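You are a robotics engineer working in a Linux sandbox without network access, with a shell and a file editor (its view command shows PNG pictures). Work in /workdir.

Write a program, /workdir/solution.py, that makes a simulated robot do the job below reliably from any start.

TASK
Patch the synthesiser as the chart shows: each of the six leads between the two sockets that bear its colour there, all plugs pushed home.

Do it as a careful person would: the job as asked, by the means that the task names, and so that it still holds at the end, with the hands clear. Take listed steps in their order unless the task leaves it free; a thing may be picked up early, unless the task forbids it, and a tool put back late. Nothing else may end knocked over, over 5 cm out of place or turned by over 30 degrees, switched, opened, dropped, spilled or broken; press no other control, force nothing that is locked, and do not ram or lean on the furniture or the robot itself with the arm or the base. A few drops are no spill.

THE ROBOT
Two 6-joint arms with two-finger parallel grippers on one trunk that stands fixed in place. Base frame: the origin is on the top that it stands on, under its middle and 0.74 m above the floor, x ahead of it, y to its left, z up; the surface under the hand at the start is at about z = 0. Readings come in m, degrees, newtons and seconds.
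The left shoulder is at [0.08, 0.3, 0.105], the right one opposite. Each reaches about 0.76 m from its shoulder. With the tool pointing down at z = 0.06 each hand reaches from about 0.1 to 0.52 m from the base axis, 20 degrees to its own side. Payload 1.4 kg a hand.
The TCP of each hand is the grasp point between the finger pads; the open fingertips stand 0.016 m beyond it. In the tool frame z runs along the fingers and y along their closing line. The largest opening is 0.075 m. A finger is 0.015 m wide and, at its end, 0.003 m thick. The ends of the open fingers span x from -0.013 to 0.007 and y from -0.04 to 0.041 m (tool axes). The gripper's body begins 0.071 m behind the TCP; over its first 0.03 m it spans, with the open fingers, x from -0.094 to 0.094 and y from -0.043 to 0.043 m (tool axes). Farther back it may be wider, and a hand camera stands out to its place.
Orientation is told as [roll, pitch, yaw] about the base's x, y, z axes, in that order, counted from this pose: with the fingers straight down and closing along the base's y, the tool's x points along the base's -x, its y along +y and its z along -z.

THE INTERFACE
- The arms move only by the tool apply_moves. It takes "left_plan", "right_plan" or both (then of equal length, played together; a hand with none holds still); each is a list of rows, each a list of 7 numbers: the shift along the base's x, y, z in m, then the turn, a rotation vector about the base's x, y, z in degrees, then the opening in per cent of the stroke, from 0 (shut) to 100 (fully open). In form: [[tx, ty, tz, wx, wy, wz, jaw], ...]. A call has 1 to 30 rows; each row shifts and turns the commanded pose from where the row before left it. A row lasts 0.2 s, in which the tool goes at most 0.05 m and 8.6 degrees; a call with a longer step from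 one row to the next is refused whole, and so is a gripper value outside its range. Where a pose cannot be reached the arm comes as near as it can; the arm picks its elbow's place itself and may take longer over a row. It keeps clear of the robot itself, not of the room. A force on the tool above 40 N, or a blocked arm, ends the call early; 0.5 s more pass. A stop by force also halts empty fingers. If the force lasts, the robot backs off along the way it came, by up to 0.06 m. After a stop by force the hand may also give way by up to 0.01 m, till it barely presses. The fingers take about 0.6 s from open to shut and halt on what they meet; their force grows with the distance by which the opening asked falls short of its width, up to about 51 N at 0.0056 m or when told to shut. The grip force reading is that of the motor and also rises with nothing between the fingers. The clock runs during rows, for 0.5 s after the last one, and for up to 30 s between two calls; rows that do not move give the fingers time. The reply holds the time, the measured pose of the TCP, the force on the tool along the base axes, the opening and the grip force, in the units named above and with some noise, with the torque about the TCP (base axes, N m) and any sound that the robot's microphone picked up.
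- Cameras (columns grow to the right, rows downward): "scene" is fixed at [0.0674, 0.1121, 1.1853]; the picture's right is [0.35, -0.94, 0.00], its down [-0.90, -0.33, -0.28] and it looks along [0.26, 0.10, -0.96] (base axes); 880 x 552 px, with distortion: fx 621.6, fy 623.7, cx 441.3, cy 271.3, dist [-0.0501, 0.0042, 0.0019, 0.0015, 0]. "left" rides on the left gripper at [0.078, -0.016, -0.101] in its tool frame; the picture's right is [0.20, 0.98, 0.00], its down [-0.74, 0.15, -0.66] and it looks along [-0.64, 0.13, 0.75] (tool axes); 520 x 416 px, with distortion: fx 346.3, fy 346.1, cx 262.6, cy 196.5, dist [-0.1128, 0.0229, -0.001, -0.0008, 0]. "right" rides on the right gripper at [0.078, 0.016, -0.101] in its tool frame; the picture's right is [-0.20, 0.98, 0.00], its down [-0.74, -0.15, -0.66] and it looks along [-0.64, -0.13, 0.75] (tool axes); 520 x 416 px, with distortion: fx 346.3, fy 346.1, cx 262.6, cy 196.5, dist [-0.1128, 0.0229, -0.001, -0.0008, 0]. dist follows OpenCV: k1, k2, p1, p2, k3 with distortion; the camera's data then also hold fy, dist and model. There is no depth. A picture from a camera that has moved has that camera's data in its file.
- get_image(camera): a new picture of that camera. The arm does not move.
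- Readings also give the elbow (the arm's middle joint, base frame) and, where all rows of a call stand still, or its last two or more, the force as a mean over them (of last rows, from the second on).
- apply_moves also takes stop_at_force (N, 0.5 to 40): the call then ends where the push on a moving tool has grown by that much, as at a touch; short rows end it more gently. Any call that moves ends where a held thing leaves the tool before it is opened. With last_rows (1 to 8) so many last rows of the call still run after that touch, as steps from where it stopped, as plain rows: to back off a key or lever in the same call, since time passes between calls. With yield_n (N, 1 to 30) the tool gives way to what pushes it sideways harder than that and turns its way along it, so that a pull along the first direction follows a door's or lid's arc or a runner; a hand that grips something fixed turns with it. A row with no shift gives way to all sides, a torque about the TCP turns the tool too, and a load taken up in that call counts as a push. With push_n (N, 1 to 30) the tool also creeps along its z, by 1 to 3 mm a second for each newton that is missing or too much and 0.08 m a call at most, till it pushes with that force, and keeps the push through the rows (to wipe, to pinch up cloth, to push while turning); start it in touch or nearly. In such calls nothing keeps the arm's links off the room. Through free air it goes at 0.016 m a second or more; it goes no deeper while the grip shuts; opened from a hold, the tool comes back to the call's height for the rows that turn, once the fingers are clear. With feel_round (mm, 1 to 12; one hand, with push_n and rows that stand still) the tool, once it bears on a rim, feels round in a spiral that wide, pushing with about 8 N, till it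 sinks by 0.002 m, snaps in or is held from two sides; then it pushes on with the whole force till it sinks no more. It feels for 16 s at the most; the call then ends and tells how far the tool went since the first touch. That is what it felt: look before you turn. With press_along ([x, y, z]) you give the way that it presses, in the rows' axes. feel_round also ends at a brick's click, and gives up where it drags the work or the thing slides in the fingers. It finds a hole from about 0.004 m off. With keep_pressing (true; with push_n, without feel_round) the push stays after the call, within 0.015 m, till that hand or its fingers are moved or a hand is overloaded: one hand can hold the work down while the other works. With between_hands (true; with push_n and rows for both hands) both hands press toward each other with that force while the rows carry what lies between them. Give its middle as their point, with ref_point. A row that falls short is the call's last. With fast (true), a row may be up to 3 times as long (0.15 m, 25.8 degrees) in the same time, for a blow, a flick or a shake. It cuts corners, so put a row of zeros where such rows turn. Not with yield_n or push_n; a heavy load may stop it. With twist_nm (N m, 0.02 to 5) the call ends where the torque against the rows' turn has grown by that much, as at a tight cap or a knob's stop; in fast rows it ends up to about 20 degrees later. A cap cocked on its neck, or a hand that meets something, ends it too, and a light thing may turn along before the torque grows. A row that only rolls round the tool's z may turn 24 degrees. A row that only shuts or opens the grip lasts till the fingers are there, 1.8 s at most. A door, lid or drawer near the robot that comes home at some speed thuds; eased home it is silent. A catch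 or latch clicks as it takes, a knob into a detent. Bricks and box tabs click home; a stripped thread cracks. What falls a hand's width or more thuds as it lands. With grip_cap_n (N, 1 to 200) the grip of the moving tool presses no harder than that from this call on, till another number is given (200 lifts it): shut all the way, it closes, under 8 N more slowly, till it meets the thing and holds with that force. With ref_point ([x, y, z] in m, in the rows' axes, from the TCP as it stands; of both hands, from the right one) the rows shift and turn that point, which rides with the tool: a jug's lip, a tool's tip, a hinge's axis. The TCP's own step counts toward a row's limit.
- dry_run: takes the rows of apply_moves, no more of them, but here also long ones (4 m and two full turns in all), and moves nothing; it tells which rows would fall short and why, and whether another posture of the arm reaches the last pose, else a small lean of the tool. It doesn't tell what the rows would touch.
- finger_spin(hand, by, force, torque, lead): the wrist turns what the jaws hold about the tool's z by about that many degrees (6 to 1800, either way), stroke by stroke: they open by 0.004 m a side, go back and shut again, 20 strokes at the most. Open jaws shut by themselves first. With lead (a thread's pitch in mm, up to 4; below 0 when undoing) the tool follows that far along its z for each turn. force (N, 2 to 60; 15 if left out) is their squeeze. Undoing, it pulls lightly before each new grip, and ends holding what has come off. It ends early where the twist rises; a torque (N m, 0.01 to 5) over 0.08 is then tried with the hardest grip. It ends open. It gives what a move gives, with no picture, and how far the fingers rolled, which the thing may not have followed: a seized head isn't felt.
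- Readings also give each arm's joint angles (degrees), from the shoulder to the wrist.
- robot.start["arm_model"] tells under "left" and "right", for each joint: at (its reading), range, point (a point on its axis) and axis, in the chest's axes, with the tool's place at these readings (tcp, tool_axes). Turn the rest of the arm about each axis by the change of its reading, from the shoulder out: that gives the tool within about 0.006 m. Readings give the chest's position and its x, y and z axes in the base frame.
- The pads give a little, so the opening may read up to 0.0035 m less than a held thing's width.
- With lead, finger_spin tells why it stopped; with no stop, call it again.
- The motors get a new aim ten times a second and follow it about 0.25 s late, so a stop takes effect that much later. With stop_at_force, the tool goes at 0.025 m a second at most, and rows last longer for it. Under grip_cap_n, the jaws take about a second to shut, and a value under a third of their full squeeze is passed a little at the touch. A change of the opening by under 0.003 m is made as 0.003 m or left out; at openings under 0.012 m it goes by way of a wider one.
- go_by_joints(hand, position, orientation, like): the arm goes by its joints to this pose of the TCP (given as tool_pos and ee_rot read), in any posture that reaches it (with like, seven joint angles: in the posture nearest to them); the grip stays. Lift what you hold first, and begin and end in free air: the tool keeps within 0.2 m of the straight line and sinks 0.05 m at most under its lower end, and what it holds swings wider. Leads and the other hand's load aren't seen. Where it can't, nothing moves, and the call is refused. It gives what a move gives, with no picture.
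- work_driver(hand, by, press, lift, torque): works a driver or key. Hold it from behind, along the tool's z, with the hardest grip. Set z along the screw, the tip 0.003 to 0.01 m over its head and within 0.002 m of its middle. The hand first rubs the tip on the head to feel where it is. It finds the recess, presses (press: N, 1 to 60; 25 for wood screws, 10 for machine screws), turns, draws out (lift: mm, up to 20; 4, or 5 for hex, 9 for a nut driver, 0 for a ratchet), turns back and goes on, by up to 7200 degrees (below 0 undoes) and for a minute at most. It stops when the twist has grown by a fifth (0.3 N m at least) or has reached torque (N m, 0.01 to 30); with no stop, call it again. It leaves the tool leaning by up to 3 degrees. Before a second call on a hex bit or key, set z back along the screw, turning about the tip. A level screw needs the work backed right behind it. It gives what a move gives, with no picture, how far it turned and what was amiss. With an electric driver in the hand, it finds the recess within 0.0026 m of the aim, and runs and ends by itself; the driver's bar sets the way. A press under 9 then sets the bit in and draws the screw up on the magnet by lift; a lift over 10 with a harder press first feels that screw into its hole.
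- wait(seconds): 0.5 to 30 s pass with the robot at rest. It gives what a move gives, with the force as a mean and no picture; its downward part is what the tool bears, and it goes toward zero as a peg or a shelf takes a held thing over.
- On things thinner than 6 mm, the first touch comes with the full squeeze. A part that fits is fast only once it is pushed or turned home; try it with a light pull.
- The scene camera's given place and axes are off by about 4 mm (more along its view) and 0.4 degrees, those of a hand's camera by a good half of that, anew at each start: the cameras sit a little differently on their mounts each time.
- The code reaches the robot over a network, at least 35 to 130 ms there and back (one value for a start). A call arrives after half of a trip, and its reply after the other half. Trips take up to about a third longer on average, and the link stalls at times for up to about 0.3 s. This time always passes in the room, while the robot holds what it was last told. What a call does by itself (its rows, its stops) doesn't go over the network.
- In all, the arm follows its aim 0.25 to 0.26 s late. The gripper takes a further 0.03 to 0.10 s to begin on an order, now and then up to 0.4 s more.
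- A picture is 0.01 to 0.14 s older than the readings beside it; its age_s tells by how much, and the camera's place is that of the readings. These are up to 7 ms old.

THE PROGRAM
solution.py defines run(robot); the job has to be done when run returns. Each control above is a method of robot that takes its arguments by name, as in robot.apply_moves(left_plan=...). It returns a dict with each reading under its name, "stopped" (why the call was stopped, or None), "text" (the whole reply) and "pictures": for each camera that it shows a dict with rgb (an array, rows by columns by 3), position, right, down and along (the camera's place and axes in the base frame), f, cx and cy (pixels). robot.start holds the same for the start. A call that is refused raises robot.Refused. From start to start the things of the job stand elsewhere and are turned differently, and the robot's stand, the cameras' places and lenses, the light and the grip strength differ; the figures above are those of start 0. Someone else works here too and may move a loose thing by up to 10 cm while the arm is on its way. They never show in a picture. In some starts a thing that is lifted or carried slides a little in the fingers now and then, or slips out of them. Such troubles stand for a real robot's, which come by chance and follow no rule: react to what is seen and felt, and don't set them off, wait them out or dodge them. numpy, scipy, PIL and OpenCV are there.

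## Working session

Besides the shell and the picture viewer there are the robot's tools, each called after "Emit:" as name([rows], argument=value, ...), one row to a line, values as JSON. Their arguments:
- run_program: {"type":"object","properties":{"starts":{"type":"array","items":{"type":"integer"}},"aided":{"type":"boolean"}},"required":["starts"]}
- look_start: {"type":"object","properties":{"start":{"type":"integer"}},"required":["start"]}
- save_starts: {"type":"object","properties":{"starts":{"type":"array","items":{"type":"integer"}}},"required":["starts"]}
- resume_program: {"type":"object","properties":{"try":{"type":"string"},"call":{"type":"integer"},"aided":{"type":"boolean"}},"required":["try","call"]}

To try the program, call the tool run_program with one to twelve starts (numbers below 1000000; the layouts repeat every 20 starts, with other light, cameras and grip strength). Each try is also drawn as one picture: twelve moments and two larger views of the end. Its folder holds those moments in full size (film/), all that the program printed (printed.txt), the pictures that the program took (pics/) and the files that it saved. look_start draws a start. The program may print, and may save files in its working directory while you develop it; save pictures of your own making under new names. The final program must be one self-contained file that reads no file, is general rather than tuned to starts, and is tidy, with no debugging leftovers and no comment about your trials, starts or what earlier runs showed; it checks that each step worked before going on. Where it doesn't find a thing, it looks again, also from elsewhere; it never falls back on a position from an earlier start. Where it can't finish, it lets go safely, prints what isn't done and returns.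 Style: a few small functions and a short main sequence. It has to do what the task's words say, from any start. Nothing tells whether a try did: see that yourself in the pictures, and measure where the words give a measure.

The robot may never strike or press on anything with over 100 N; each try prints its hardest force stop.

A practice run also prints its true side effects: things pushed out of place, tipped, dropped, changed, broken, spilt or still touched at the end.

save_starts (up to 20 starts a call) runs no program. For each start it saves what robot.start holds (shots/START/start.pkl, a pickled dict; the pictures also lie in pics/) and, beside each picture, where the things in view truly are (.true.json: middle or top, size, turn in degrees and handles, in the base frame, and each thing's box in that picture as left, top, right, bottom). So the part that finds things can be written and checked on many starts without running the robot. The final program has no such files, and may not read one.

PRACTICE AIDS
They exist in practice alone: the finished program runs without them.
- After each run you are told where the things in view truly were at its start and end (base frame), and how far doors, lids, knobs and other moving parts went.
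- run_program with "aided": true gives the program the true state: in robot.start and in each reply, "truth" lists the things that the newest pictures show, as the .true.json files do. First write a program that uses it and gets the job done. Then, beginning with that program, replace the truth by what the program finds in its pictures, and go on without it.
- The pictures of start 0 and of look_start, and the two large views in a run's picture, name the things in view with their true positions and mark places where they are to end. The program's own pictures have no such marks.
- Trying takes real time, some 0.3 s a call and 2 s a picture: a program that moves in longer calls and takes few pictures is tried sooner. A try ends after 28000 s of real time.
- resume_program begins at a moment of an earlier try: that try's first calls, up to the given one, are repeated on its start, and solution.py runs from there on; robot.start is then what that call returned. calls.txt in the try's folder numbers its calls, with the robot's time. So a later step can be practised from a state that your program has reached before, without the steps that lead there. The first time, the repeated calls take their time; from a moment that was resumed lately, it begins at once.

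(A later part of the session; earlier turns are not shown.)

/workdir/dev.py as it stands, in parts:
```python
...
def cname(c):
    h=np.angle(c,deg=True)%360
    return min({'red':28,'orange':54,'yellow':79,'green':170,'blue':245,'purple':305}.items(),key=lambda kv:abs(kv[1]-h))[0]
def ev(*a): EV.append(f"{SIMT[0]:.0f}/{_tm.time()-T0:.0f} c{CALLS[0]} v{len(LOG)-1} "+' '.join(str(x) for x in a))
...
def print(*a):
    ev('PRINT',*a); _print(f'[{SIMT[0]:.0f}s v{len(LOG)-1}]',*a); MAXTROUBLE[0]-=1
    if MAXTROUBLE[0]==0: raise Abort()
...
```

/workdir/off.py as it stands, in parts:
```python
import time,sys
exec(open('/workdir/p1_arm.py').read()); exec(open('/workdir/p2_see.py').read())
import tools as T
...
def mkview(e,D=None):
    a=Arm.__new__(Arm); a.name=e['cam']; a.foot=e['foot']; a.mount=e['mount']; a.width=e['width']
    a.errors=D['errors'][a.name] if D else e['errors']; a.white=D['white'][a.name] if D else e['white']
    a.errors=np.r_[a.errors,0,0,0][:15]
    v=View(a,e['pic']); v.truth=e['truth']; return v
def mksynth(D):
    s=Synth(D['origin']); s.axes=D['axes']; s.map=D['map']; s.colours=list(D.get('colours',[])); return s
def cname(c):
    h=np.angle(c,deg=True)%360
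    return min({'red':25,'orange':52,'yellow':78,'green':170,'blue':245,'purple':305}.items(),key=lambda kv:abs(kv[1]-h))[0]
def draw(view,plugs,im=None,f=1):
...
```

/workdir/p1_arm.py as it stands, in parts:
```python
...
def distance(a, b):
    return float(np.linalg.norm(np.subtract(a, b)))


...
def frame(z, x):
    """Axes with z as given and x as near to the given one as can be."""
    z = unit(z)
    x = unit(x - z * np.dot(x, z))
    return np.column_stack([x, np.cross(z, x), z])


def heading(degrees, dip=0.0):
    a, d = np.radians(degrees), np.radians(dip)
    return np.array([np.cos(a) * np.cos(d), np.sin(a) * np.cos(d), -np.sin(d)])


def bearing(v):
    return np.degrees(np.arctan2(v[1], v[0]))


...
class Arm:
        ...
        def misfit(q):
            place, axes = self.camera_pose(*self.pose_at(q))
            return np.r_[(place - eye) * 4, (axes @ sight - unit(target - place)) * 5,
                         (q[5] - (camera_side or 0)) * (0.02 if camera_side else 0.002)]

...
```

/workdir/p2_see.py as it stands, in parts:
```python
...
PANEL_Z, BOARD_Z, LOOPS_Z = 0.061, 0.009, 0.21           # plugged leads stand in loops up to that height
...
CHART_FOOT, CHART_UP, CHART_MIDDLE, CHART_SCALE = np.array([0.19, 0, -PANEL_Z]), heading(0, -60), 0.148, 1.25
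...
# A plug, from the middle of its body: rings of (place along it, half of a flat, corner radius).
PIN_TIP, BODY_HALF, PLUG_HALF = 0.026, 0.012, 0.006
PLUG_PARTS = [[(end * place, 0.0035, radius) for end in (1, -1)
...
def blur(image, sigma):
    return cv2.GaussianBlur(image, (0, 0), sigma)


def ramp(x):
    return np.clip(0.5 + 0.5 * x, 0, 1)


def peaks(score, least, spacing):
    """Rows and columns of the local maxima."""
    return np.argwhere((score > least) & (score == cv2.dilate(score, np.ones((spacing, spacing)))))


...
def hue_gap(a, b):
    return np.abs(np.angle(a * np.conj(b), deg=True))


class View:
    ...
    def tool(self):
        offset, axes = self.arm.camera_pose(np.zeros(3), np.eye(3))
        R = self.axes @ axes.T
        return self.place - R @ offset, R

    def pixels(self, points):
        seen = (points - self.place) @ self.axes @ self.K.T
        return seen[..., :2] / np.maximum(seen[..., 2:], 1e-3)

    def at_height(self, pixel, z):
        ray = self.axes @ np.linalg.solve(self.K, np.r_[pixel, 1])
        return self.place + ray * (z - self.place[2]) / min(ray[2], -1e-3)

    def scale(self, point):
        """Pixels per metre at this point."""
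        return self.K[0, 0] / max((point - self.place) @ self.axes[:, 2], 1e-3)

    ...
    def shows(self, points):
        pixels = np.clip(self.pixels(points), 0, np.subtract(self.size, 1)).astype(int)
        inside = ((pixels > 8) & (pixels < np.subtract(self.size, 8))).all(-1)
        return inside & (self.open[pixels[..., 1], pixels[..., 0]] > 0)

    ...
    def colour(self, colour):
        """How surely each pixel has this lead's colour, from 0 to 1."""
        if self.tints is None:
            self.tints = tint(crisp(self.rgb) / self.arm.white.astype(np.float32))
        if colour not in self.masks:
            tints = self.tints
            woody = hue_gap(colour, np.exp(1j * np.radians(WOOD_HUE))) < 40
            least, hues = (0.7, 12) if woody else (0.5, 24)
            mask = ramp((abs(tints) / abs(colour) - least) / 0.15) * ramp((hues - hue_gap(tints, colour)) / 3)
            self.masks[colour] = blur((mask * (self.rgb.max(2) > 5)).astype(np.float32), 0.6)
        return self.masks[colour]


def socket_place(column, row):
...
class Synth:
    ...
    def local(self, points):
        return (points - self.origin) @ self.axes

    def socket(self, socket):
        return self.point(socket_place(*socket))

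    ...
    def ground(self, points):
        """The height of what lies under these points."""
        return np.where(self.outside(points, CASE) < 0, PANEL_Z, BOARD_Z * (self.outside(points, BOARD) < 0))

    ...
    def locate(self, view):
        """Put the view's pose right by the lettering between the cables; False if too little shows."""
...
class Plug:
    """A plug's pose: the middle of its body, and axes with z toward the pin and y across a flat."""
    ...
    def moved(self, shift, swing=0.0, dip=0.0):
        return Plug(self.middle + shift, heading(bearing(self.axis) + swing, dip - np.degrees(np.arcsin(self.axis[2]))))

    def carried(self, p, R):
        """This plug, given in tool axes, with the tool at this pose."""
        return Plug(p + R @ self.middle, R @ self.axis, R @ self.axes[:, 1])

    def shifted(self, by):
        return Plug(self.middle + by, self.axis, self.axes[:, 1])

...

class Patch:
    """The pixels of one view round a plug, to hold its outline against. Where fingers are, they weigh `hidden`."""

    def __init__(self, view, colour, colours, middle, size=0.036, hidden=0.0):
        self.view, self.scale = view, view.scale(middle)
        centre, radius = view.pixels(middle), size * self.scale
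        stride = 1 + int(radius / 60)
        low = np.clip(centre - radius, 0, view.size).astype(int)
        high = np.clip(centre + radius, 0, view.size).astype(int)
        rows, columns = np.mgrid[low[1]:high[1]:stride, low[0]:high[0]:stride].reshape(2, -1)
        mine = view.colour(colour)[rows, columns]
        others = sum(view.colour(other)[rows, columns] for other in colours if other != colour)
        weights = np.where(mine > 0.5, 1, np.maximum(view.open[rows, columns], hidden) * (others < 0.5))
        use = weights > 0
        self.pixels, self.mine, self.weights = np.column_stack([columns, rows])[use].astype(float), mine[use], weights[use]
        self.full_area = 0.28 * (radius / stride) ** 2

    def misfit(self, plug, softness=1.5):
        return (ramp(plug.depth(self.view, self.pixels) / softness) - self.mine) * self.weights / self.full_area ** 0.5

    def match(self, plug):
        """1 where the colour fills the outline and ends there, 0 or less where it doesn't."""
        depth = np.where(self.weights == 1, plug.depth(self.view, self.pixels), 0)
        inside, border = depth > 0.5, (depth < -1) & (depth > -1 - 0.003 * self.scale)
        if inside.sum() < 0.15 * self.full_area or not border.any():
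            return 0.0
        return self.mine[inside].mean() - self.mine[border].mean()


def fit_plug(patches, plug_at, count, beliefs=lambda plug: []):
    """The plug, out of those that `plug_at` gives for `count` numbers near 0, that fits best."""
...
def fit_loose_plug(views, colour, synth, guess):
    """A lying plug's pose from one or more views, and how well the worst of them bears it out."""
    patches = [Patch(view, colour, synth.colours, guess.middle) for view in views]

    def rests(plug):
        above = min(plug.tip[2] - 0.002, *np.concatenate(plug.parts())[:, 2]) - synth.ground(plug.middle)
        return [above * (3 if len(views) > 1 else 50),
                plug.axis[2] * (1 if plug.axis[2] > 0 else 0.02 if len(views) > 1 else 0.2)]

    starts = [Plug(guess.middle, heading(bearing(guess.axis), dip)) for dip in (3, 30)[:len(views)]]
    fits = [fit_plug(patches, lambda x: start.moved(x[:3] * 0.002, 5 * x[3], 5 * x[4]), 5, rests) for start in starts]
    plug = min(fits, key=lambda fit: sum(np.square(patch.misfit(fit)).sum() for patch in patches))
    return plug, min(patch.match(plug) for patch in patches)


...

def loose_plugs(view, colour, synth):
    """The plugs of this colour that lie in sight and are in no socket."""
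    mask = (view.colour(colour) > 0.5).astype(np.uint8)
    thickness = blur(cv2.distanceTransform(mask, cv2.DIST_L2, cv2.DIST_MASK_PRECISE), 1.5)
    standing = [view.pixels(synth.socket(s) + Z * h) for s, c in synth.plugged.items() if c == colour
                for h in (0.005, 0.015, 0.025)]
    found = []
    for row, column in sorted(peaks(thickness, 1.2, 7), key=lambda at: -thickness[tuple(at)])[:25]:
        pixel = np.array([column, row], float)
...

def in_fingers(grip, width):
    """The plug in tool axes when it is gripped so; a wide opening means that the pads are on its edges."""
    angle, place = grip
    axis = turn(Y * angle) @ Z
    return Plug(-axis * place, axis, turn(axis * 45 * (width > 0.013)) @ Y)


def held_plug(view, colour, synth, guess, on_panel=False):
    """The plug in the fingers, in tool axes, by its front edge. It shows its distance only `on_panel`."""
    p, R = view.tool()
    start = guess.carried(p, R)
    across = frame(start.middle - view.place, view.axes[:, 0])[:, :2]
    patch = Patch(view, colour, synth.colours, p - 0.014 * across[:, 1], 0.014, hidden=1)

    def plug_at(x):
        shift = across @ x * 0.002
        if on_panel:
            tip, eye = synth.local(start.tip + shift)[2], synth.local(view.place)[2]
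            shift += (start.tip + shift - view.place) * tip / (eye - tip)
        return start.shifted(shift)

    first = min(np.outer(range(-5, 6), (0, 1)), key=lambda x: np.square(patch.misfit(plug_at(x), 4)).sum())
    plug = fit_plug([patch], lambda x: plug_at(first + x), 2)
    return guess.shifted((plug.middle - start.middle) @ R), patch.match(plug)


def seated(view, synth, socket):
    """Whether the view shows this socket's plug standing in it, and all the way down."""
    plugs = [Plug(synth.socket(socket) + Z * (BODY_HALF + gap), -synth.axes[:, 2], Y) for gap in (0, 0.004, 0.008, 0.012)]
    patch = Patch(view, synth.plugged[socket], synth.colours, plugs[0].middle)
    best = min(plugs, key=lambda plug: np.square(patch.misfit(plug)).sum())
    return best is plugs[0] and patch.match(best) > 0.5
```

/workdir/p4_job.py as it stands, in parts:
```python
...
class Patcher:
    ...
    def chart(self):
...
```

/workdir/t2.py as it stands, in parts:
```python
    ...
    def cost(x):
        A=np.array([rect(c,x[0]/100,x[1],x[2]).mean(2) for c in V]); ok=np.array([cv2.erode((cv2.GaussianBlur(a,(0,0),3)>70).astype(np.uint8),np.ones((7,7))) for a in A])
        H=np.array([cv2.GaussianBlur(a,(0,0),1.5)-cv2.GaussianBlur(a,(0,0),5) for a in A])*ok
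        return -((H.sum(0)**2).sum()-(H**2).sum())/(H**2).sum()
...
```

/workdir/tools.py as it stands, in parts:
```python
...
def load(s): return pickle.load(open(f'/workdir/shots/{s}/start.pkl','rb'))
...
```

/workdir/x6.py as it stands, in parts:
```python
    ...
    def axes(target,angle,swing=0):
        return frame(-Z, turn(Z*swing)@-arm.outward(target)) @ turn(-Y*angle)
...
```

```bash
cd /workdir && mkdir -p old4 && cp p1_arm.py p2_see.py p3_plan.py p4_job.py dev.py old4/ && python3 - <<'EOF'
s=open('p2_see.py').read()
def rep(a,b,cnt=1):
    global s
    assert s.count(a)>=1,a
    s=s.replace(a,b)
rep("""            least, hues = (0.7, 12) if woody else (0.5, 24)
            mask = ramp((abs(tints) / abs(colour) - least) / 0.15) * ramp((hues - hue_gap(tints, colour)) / 3)
            self.masks[colour] = blur((mask * (self.rgb.max(2) > 5)).astype(np.float32), 0.6)
        return self.masks[colour]
""","""            least, hues = (0.7, 12) if woody else (0.5, 24)
            least *= np.interp(light, (165, 245), (1, 0.7))          # bright colours come out paler
            mask = ramp((abs(tints) / abs(colour) - least) / 0.15) * ramp((hues - hue_gap(tints, colour)) / 3)
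            self.masks[colour] = blur((mask * (light > 5)).astype(np.float32), 0.6)
        return self.masks[colour]
""")
rep("            tints = self.tints\n","            tints, light = self.tints, self.rgb.max(2)\n")
rep("""        return Plug(self.middle + shift, heading(bearing(self.axis) + swing, dip - np.degrees(np.arcsin(self.axis[2]))))
""","""        dip -= np.degrees(np.arcsin(self.axis[2]))
        return type(self)(self.middle + shift, heading(bearing(self.axis) + swing, dip))
""")
rep('''class Patch:
''','''class Pair(Plug):
    """Two plugs that lie side by side, too close for a finger to pass between them."""

    def parts(self):
        return [part + self.axes[:, 1] * aside for part in super().parts() for aside in (-PAIR_HALF, PAIR_HALF)]


class Patch:
''')
rep("PIN_TIP, BODY_HALF, PLUG_HALF = 0.026, 0.012, 0.006","PIN_TIP, BODY_HALF, PLUG_HALF, PAIR_HALF = 0.026, 0.012, 0.006, 0.0075")
rep("""        others = sum(view.colour(other)[rows, columns] for other in colours if other != colour)
        weights = np.where(mine > 0.5, 1, np.maximum(view.open[rows, columns], hidden) * (others < 0.5))
""","""        others = cv2.dilate(sum(view.colour(other) for other in colours if other != colour), np.ones((3, 3)))
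        weights = np.where(mine > 0.5, 1, (np.maximum(view.open, hidden) * (others < 0.5))[rows, columns])
""")
rep('''    def match(self, plug):
        """1 where the colour fills the outline and ends there, 0 or less where it doesn't."""
        depth = np.where(self.weights == 1, plug.depth(self.view, self.pixels), 0)
        inside, border = depth > 0.5, (depth < -1) & (depth > -1 - 0.003 * self.scale)
''','''    def cost(self, plug, softness=1.5):
        return np.square(self.misfit(plug, softness)).sum()

    def match(self, plug):
        """1 where the colour fills the outline and ends there, 0 or less where it doesn't."""
        depth = plug.depth(self.view, self.pixels)
        inside, border = (depth > 0.5) & (self.weights == 1), (depth < -1) & (depth > -1 - 0.003 * self.scale)
''')
rep("starts = [Plug(guess.middle, heading(bearing(guess.axis), dip))","starts = [type(guess)(guess.middle, heading(bearing(guess.axis), dip))")
rep("sum(np.square(patch.misfit(fit)).sum() for patch in patches)","sum(patch.cost(fit) for patch in patches)")
a=s.index("def loose_plugs"); b=s.index("def in_fingers")
s=s[:a]+'''def thick_spots(view, colour, synth):
    """Points on the ground where this colour shows as broad as a plug or two, but for the sockets and the chart."""
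    mask = (view.colour(colour) > 0.5).astype(np.uint8)
    thickness = blur(cv2.distanceTransform(mask, cv2.DIST_L2, cv2.DIST_MASK_PRECISE), 1.5)
    standing = [view.pixels(synth.socket(s) + Z * h) for s, c in synth.plugged.items() if c == colour
                for h in (0.005, 0.015, 0.025)]
    for row, column in sorted(peaks(thickness, 1.2, 7), key=lambda at: -thickness[tuple(at)])[:25]:
        pixel = np.array([column, row], float)
        for level in (PANEL_Z, BOARD_Z, 0):
            spot = view.at_height(pixel, level + PLUG_HALF)
            if synth.ground(spot) >= level:
                break
        size, behind = view.scale(spot) * PLUG_HALF, synth.local(spot) - CHART_FOOT
        if (0.45 < thickness[row, column] / size < 2.6 and distance(spot, view.place) < 0.65
                and (behind[0] < 0 or abs(behind[1]) > 0.32) and all(distance(pixel, at) > 1.3 * size for at in standing)):
            yield spot


def loose_plugs(view, colour, synth):
    """The plugs of this colour, single or as a pair, that lie in full sight and are in no socket."""
    found, ways = [], [heading(angle) for angle in range(0, 360, 20)]
    for spot in thick_spots(view, colour, synth):
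        if any(plug.depth(view, view.pixels(spot[None]))[0] > -2 for plug in found):
            continue
        patch = Patch(view, colour, synth.colours, spot)
        guesses = [Plug(spot, way) for way in ways]
        guesses += [Pair(spot + np.cross(Z, way) * aside, way) for way in ways for aside in (-PAIR_HALF, 0, PAIR_HALF)]
        guesses.sort(key=patch.cost)
        if patch.match(guesses[0]) < 0.3:
            continue
        turned = next(guess for guess in guesses if guess.axis @ guesses[0].axis < -0.7)
        plug, match = min((fit_loose_plug([view], colour, synth, guess) for guess in (guesses[0], turned)),
                          key=lambda fit: patch.cost(fit[0]))
        if (match > 0.6 and view.shows(plug.middle + np.outer((-0.015, 0, 0.015), plug.axis)).all()
                and all(distance(plug.middle, other.middle) > 0.009 for other in found)):
            found.append(plug)
    return found


'''+s[b:]
a=s.index("def held_plug")
s=s[:a]+'''def held_plug(view, colour, synth, guess, on_panel=False):
    """The plug in the fingers, in tool axes, by its front edge; `guess` if that is hidden.

    The view tells the plug's distance only where its pin is known to stand `on_panel`."""
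    p, R = view.tool()
    start = guess.carried(p, R)
    across = frame(start.middle - view.place, view.axes[:, 0])[:, :2]
    patch = Patch(view, colour, synth.colours, p - 0.014 * across[:, 1], 0.014, hidden=1)

    def plug_at(x):
        shift = across @ x * 0.002
        if on_panel:
            tip, eye = synth.local(start.tip + shift)[2], synth.local(view.place)[2]
            shift += (start.tip + shift - view.place) * tip / (eye - tip)
        return start.shifted(shift)

    first = min(np.outer(range(-5, 6), (0, 1)), key=lambda x: patch.cost(plug_at(x), 4))
    plug = fit_plug([patch], lambda x: plug_at(first + x), 2)
    sharpness = min(patch.cost(plug.shifted(across[:, 1] * way)) for way in (-0.002, 0.002)) - patch.cost(plug)
    held_plug.info = sharpness, patch.match(plug)
    return guess.shifted((plug.middle - start.middle) @ R) if sharpness > 0.1 and patch.match(plug) > 0.4 else guess


def gap_under(view, synth, socket):
    """How far this socket's plug stands off the panel; infinite if the view does not show it there."""
    foot, up = synth.socket(socket), synth.axes[:, 2]
    patch = Patch(view, synth.plugged[socket], synth.colours, foot + up * BODY_HALF, 0.03)
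    plugs = [(Plug(foot + up * (BODY_HALF + gap), -up, heading(roll)), gap)
             for gap in np.arange(-0.001, 0.0125, 0.001) for roll in (0, 30, 60)]
    plug, gap = min(plugs, key=lambda fit: patch.cost(fit[0]))
    gap_under.info = patch.match(plug)
    return gap if patch.match(plug) > 0.5 else np.inf
'''
open('p2_see.py','w').write(s)
o=open('off.py').read().replace("{'red':25,'orange':52,'yellow':78,","{'red':28,'orange':54,'yellow':79,"); open('off.py','w').write(o)
EOF
cat > e36.py <<'EOF'
# held_plug replay
import sys,glob,pickle
from off import *
ok=[]
for d in sorted(glob.glob(f'runs/{sys.argv[1]}*')):
    D=pickle.load(open(d+'/log.pkl','rb')); s=mksynth(D)
    for i,e in enumerate(D['log']):
        if 'held' not in e or (i%3 and not(cname(e['colour']) in('orange','green'))): continue
        e['pic']['rgb']=cv2.imdecode(e['pic']['rgb'],1); v=mkview(e); v.place,v.axes=e['pose']
        g=Plug(e['guess'][0],e['held'][1][:,2],e['held'][1][:,1]); h=held_plug(v,e['colour'],s,g,e['on_panel']); sh,m=held_plug.info
        if sh<0.16 or m<0.6 or distance(h.middle,e['held'][0])>0.001: print(d[9:],i,cname(e['colour']),'P'*e['on_panel'],f'sharp {sh:.2f} m {m:.2f}',((h.middle-g.middle)*1000).round(1),'was',((e['held'][0]-g.middle)*1000).round(1))
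        else: ok.append((sh,m))
print(len(ok),np.percentile(ok,[5,50,95],axis=0))
EOF
time python3 e36.py 044
```

```text
start0 159 orange  sharp 0.13 m 0.89 [ 0.   1.3 -0.2] was [-0.2  1.2 -0.3]
start0 160 orange  sharp 0.11 m 0.85 [ 0.2 -0.1  0.2] was [-0.3 -0.3 -0.2]
start0 161 orange  sharp 0.07 m 0.77 [0. 0. 0.] was [-0.2 -0.4 -0.1]
start0 217 green P sharp 0.16 m 0.89 [-1.3  0.4  2.4] was [-1.5  0.3  2.5]
start1 108 blue  sharp 0.16 m 0.75 [ 0.1 -0.   0. ] was [ 0.1 -0.   0. ]
start1 155 orange  sharp 0.09 m 0.80 [0. 0. 0.] was [-1.1  0.3 -0.8]
start1 156 orange  sharp 0.05 m 0.69 [0. 0. 0.] was [-2.   0.4 -1.5]
start1 157 orange  sharp 0.03 m 0.63 [0. 0. 0.] was [-1.7  0.  -1.3]
start1 158 orange  sharp 0.02 m 0.53 [0. 0. 0.] was [-1.3  0.  -1. ]
start1 159 orange P sharp 0.04 m 0.50 [0. 0. 0.] was [-11.    1.2  13.3]
start1 169 orange  sharp 0.06 m 0.77 [0. 0. 0.] was [-0.1  0.2 -0.1]
start1 170 orange  sharp 0.07 m 0.78 [0. 0. 0.] was [-0.1  0.2 -0.1]
start1 171 orange  sharp 0.06 m 0.73 [0. 0. 0.] was [ 0.2 -0.2  0.2]
start1 172 orange  sharp 0.07 m 0.68 [0. 0. 0.] was [0.8 0.1 0.6]
start1 182 orange  sharp 0.14 m 0.64 [3.  0.2 2.1] was [3.  0.2 2.1]
start1 183 orange  sharp 0.12 m 0.54 [ 2.2 -0.   1.5] was [-2.1 -0.4 -1.3]
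start1 184 orange  sharp 0.14 m 0.64 [2.5 0.3 1.7] was [2.5 0.3 1.7]
start1 185 orange  sharp 0.15 m 0.64 [-0.4 -0.  -0.3] was [-0.4  0.1 -0.3]
start1 186 orange P sharp 0.15 m 0.65 [0.1 0.  1.4] was [0.1 0.  1.4]
start1 188 orange  sharp 0.15 m 0.66 [1.2 0.5 0.7] was [1.2 0.5 0.7]
start1 189 orange  sharp 0.16 m 0.67 [-0.3  0.1 -0.2] was [-0.3  0.1 -0.2]
start1 190 orange  sharp 0.16 m 0.67 [ 0.1 -0.   0. ] was [ 0.1 -0.   0. ]
start1 191 orange P sharp 0.14 m 0.67 [0.3 0.  1.5] was [0.2 0.1 1.5]
start1 196 orange P sharp 0.13 m 0.67 [ 0.2 -0.   1.2] was [0.  0.1 1.2]
start1 197 orange  sharp 0.05 m 0.60 [0. 0. 0.] was [ 2.7 -0.1  1.8]
start1 198 orange  sharp 0.05 m 0.56 [0. 0. 0.] was [-0.1  0.1 -0.1]
start1 232 green  sharp 0.13 m 0.95 [ 0.  -0.1  0. ] was [-0.  0. -0.]
start1 233 green  sharp 0.14 m 0.96 [ 0.1 -0.   0.1] was [0.1 0.  0. ]
start1 234 green P sharp 0.07 m 0.95 [0. 0. 0.] was [-2.8  1.   2.3]
start1 237 green  sharp 0.13 m 0.95 [ 0.1 -0.1  0.1] was [ 0.  -0.1  0. ]
start1 238 green P sharp 0.06 m 0.90 [0. 0. 0.] was [-2.2  1.  -0.5]
start1 239 green  sharp 0.10 m 0.93 [ 1.5 -0.6  1.2] was [ 1.4 -0.5  1.1]
start1 240 green  sharp 0.07 m 0.93 [0. 0. 0.] was [-0.1 -0.1 -0. ]
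start14 193 green  sharp 0.12 m 0.85 [-0.6  0.7 -0.5] was [-0.7  0.9 -0.6]
start14 194 green  sharp 0.09 m 0.77 [0. 0. 0.] was [-0.1  0.1 -0.1]
start14 195 green  sharp 0.09 m 0.70 [0. 0. 0.] was [-0.2  0.4 -0.2]
start14 196 green  sharp 0.11 m 0.72 [ 0.6 -0.8  0.5] was [ 0.3 -0.5  0.3]
start14 197 green P sharp 0.07 m 0.63 [0. 0. 0.] was [-15.5   3.8   5.7]
start14 207 green  sharp 0.12 m 0.86 [-0.   0.6 -0.1] was [-0.2  0.8 -0.2]
start14 208 green  sharp 0.09 m 0.83 [0. 0. 0.] was [-0.8  0.4 -0.6]
start14 209 green  sharp 0.07 m 0.63 [0. 0. 0.] was [-0.1  0.2 -0.1]
start14 210 green  sharp 0.11 m 0.67 [ 0.9 -0.7  0.8] was [0.4 0.2 0.3]
start3 143 orange  sharp 0.13 m 0.87 [-2.  -0.9 -1.2] was [-2.  -0.8 -1.3]
start3 144 orange  sharp 0.13 m 0.89 [ 0.1 -0.2  0.1] was [ 0.1 -0.2  0.1]
start3 145 orange P sharp 0.12 m 0.89 [-1.4  0.4  2.6] was [-1.5  0.5  2.7]
start3 147 orange  sharp 0.13 m 0.91 [ 0.1 -0.9  0.2] was [ 0.1 -0.8  0.2]
start3 148 orange  sharp 0.08 m 0.87 [0. 0. 0.] was [-0.4  0.3 -0.3]
start3 149 orange  sharp 0.08 m 0.87 [0. 0. 0.] was [-0.1  0.3 -0.1]
start3 191 green  sharp 0.03 m 0.90 [0. 0. 0.] was [-6.1  1.3 -4.4]
start3 192 green  sharp 0.11 m 0.79 [ 7.5 -1.9  6.2] was [ 7.4 -1.8  6.1]
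start3 193 green  sharp 0.02 m 0.00 [0. 0. 0.] was [-10.    0.6  -6.8]
start3 203 green  sharp 0.02 m 0.86 [0. 0. 0.] was [-7.9  0.2 -5.5]
start3 214 green  sharp 0.03 m 0.88 [0. 0. 0.] was [-5.8  0.7 -4.2]
start3 215 green  sharp 0.08 m 0.66 [0. 0. 0.] was [-4.6  1.  -3.7]
start5 155 orange  sharp 0.07 m 0.00 [0. 0. 0.] was [-7.4  3.5 -5.8]
start5 165 orange  sharp 0.06 m 0.60 [0. 0. 0.] was [-5.5  1.4 -4.1]
start5 166 orange  sharp 0.14 m 0.59 [ 5.4 -2.4  4.6] was [ 5.1 -2.9  4.5]
start5 167 orange  sharp 0.12 m 0.52 [-0.2  0.4 -0.2] was [-0.4  0.3 -0.3]
start5 180 orange  sharp 0.00 m 0.00 [0. 0. 0.] was [-9.1  0.2 -6.5]
start5 191 orange  sharp 0.06 m 0.84 [0. 0. 0.] was [-7.3  1.4 -5.4]
start5 192 orange  sharp 0.06 m 0.62 [0. 0. 0.] was [ 6.4 -1.2  5.5]
start5 193 orange  sharp 0.13 m 0.73 [1.  0.3 0.6] was [0.8 0.3 0.5]
start5 194 orange  sharp 0.09 m 0.62 [0. 0. 0.] was [-0.4 -0.3 -0.3]
start5 199 orange  sharp 0.03 m 0.57 [0. 0. 0.] was [-6.6  2.1 -5. ]
start5 200 orange  sharp 0.03 m 0.61 [0. 0. 0.] was [ 3.9 -1.3  3.4]
start7 146 orange  sharp 0.08 m 0.66 [0. 0. 0.] was [-6.9  1.5 -5. ]
start7 148 orange  sharp 0.07 m 0.62 [0. 0. 0.] was [-0.5  1.7 -0.6]
start7 149 orange  sharp 0.04 m 0.57 [0. 0. 0.] was [-0.4  0.  -0.3]
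start7 152 orange  sharp 0.16 m 0.74 [-0.1 -0.4  0. ] was [-0.2 -0.2 -0.1]
start7 153 orange  sharp 0.14 m 0.76 [ 0.1 -0.1  0.1] was [ 0.   0.1 -0. ]
start7 154 orange  sharp 0.16 m 0.81 [ 0.1 -0.5  0.2] was [ 0.1 -0.3  0.1]
start7 157 orange  sharp 0.04 m 0.77 [0. 0. 0.] was [-5.4  1.6 -3.9]
start7 158 orange  sharp 0.14 m 0.79 [ 5.1 -1.4  4.1] was [ 5.  -1.1  4. ]
start7 159 orange  sharp 0.13 m 0.81 [ 0.2 -0.3  0.2] was [ 0.1 -0.1  0.1]
194 [[0.1712 0.812 ]
 [0.2315 0.8828]
 [0.2829 0.9371]]
real	1m1.920s
user	1m1.803s
sys	0m1.260s
```

```bash
cd /workdir && cat > e37.py <<'EOF'
# gap measure replay on inspect views, last push views and hover views
import sys,glob,pickle
from off import *
for d in sorted(glob.glob(f'runs/{sys.argv[1]}*')):
    D=pickle.load(open(d+'/log.pkl','rb')); s=mksynth(D); R={}
    for i,e in enumerate(D['log']):
        if e['tag'] not in('look_at<inspect','hover<push_home'): continue
        e['pic']['rgb']=cv2.imdecode(e['pic']['rgb'],1); v=mkview(e); s.plugged=e['plugged']
        if not s.locate(v): continue
        for so,c in s.plugged.items():
            if not v.shows(s.socket(so)+np.array([[0,0,0],[0,0,.03]])).all(): continue
            g=gap_under(v,s,so); R.setdefault(so,[]).append(('I' if 'insp' in e['tag'] else '')+f"{g*1000:.0f}")
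    print(d); [print('  ',so,' '.join(r)) for so,r in R.items()]
EOF
time python3 e37.py 044
```

```text
runs/044_start0
   (0, 0) 1 1 1 I0 I1
   (1, 0) inf 2 0 2 I-1 I1
   (3, 0) 2 2 1 2 4 3 1 Iinf I0
   (0, 1) 2 1
   (4, 0) 1 1 2 0 inf I2 I-1
   (1, 1) 1 0 I0 I1
   (5, 1) 1 2 2 2 I1 I4
   (3, 1) 0 0 1 I-1 I1
   (4, 2) 2 I1 I0
   (5, 0) 0 I0 I0
   (2, 2) I1 I0
   (4, 1) I2 I2
runs/044_start1
   (0, 0) 1 3 1 2 I2 I0
   (1, 0) 1 2 2 inf I0 I0 I1 I1 I1
   (3, 0) 1 2 1 1 3 2 Iinf I0 I0 I-1 I2
   (0, 1) 1 2 I0
   (4, 0) 1 2 1 1 1 1 inf I1 I0 I5 I0 I6
   (1, 1) 2 1 I0 I0 I0 I0 I0
   (5, 1) 1 1 1 1 1 I-1 Iinf I-1
   (3, 1) 1 1 3 I0 I0 I1 I-1 I2
   (5, 0) 1 2 I2 Iinf Iinf Iinf
   (4, 2) 1 I2 I0 I3 I2
   (2, 2) I0 I1 I1 I0 I1
   (4, 1) I4 I6 I5 I3 I1
runs/044_start14
   (0, 0) 1 0 0 I1
   (1, 0) 1 2 inf 2 -1 I0 I0 I1
   (3, 0) 2 1 2 0 2 1 I-1 I-1 I0
   (0, 1) 2 2 I-1
   (4, 0) 2 1 2 0 I1 I0 I1
   (1, 1) 2 1 I0 I1 I0
   (5, 1) 1 0 1 1 I0 Iinf
   (3, 1) 1 1 1 1 I0 I1 I1
   (5, 0) inf 1 2 2 I1 I2 Iinf
   (4, 2) 2 I3 I0 I3
   (2, 2) I0 I1 I0
   (4, 1) I0 I0 I1
runs/044_start3
   (0, 0) 1 inf 2 2
   (1, 0) 1 2 -1
   (3, 0) 1 1 2 2 0 2 2
   (0, 1) 1 2
   (4, 0) 1 1 0 1 1 0 inf inf inf
   (1, 1) 2 1
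   (5, 1) 2 2 inf 1 1 1
   (3, 1) 1 1 1 1 2
   (5, 0) 1 1 1 2
   (4, 2) 6
runs/044_start5
   (0, 0) 1 1
   (1, 0) 1 inf 2
   (3, 0) 2 1 1 1 1 1 1
   (0, 1) 2
   (4, 0) 1 1 1 1 1 1 1
   (5, 1) 1 3 2 2
runs/044_start7
   (0, 0) 2 1
   (1, 0) 1 2
   (3, 0) 2 2 2 2 1
   (0, 1) 3
   (4, 0) 0 1 1 1 3
   (1, 1) 3
   (5, 1) 1 4
   (3, 1) 2
real	0m54.103s
user	0m54.248s
sys	0m0.640s
```

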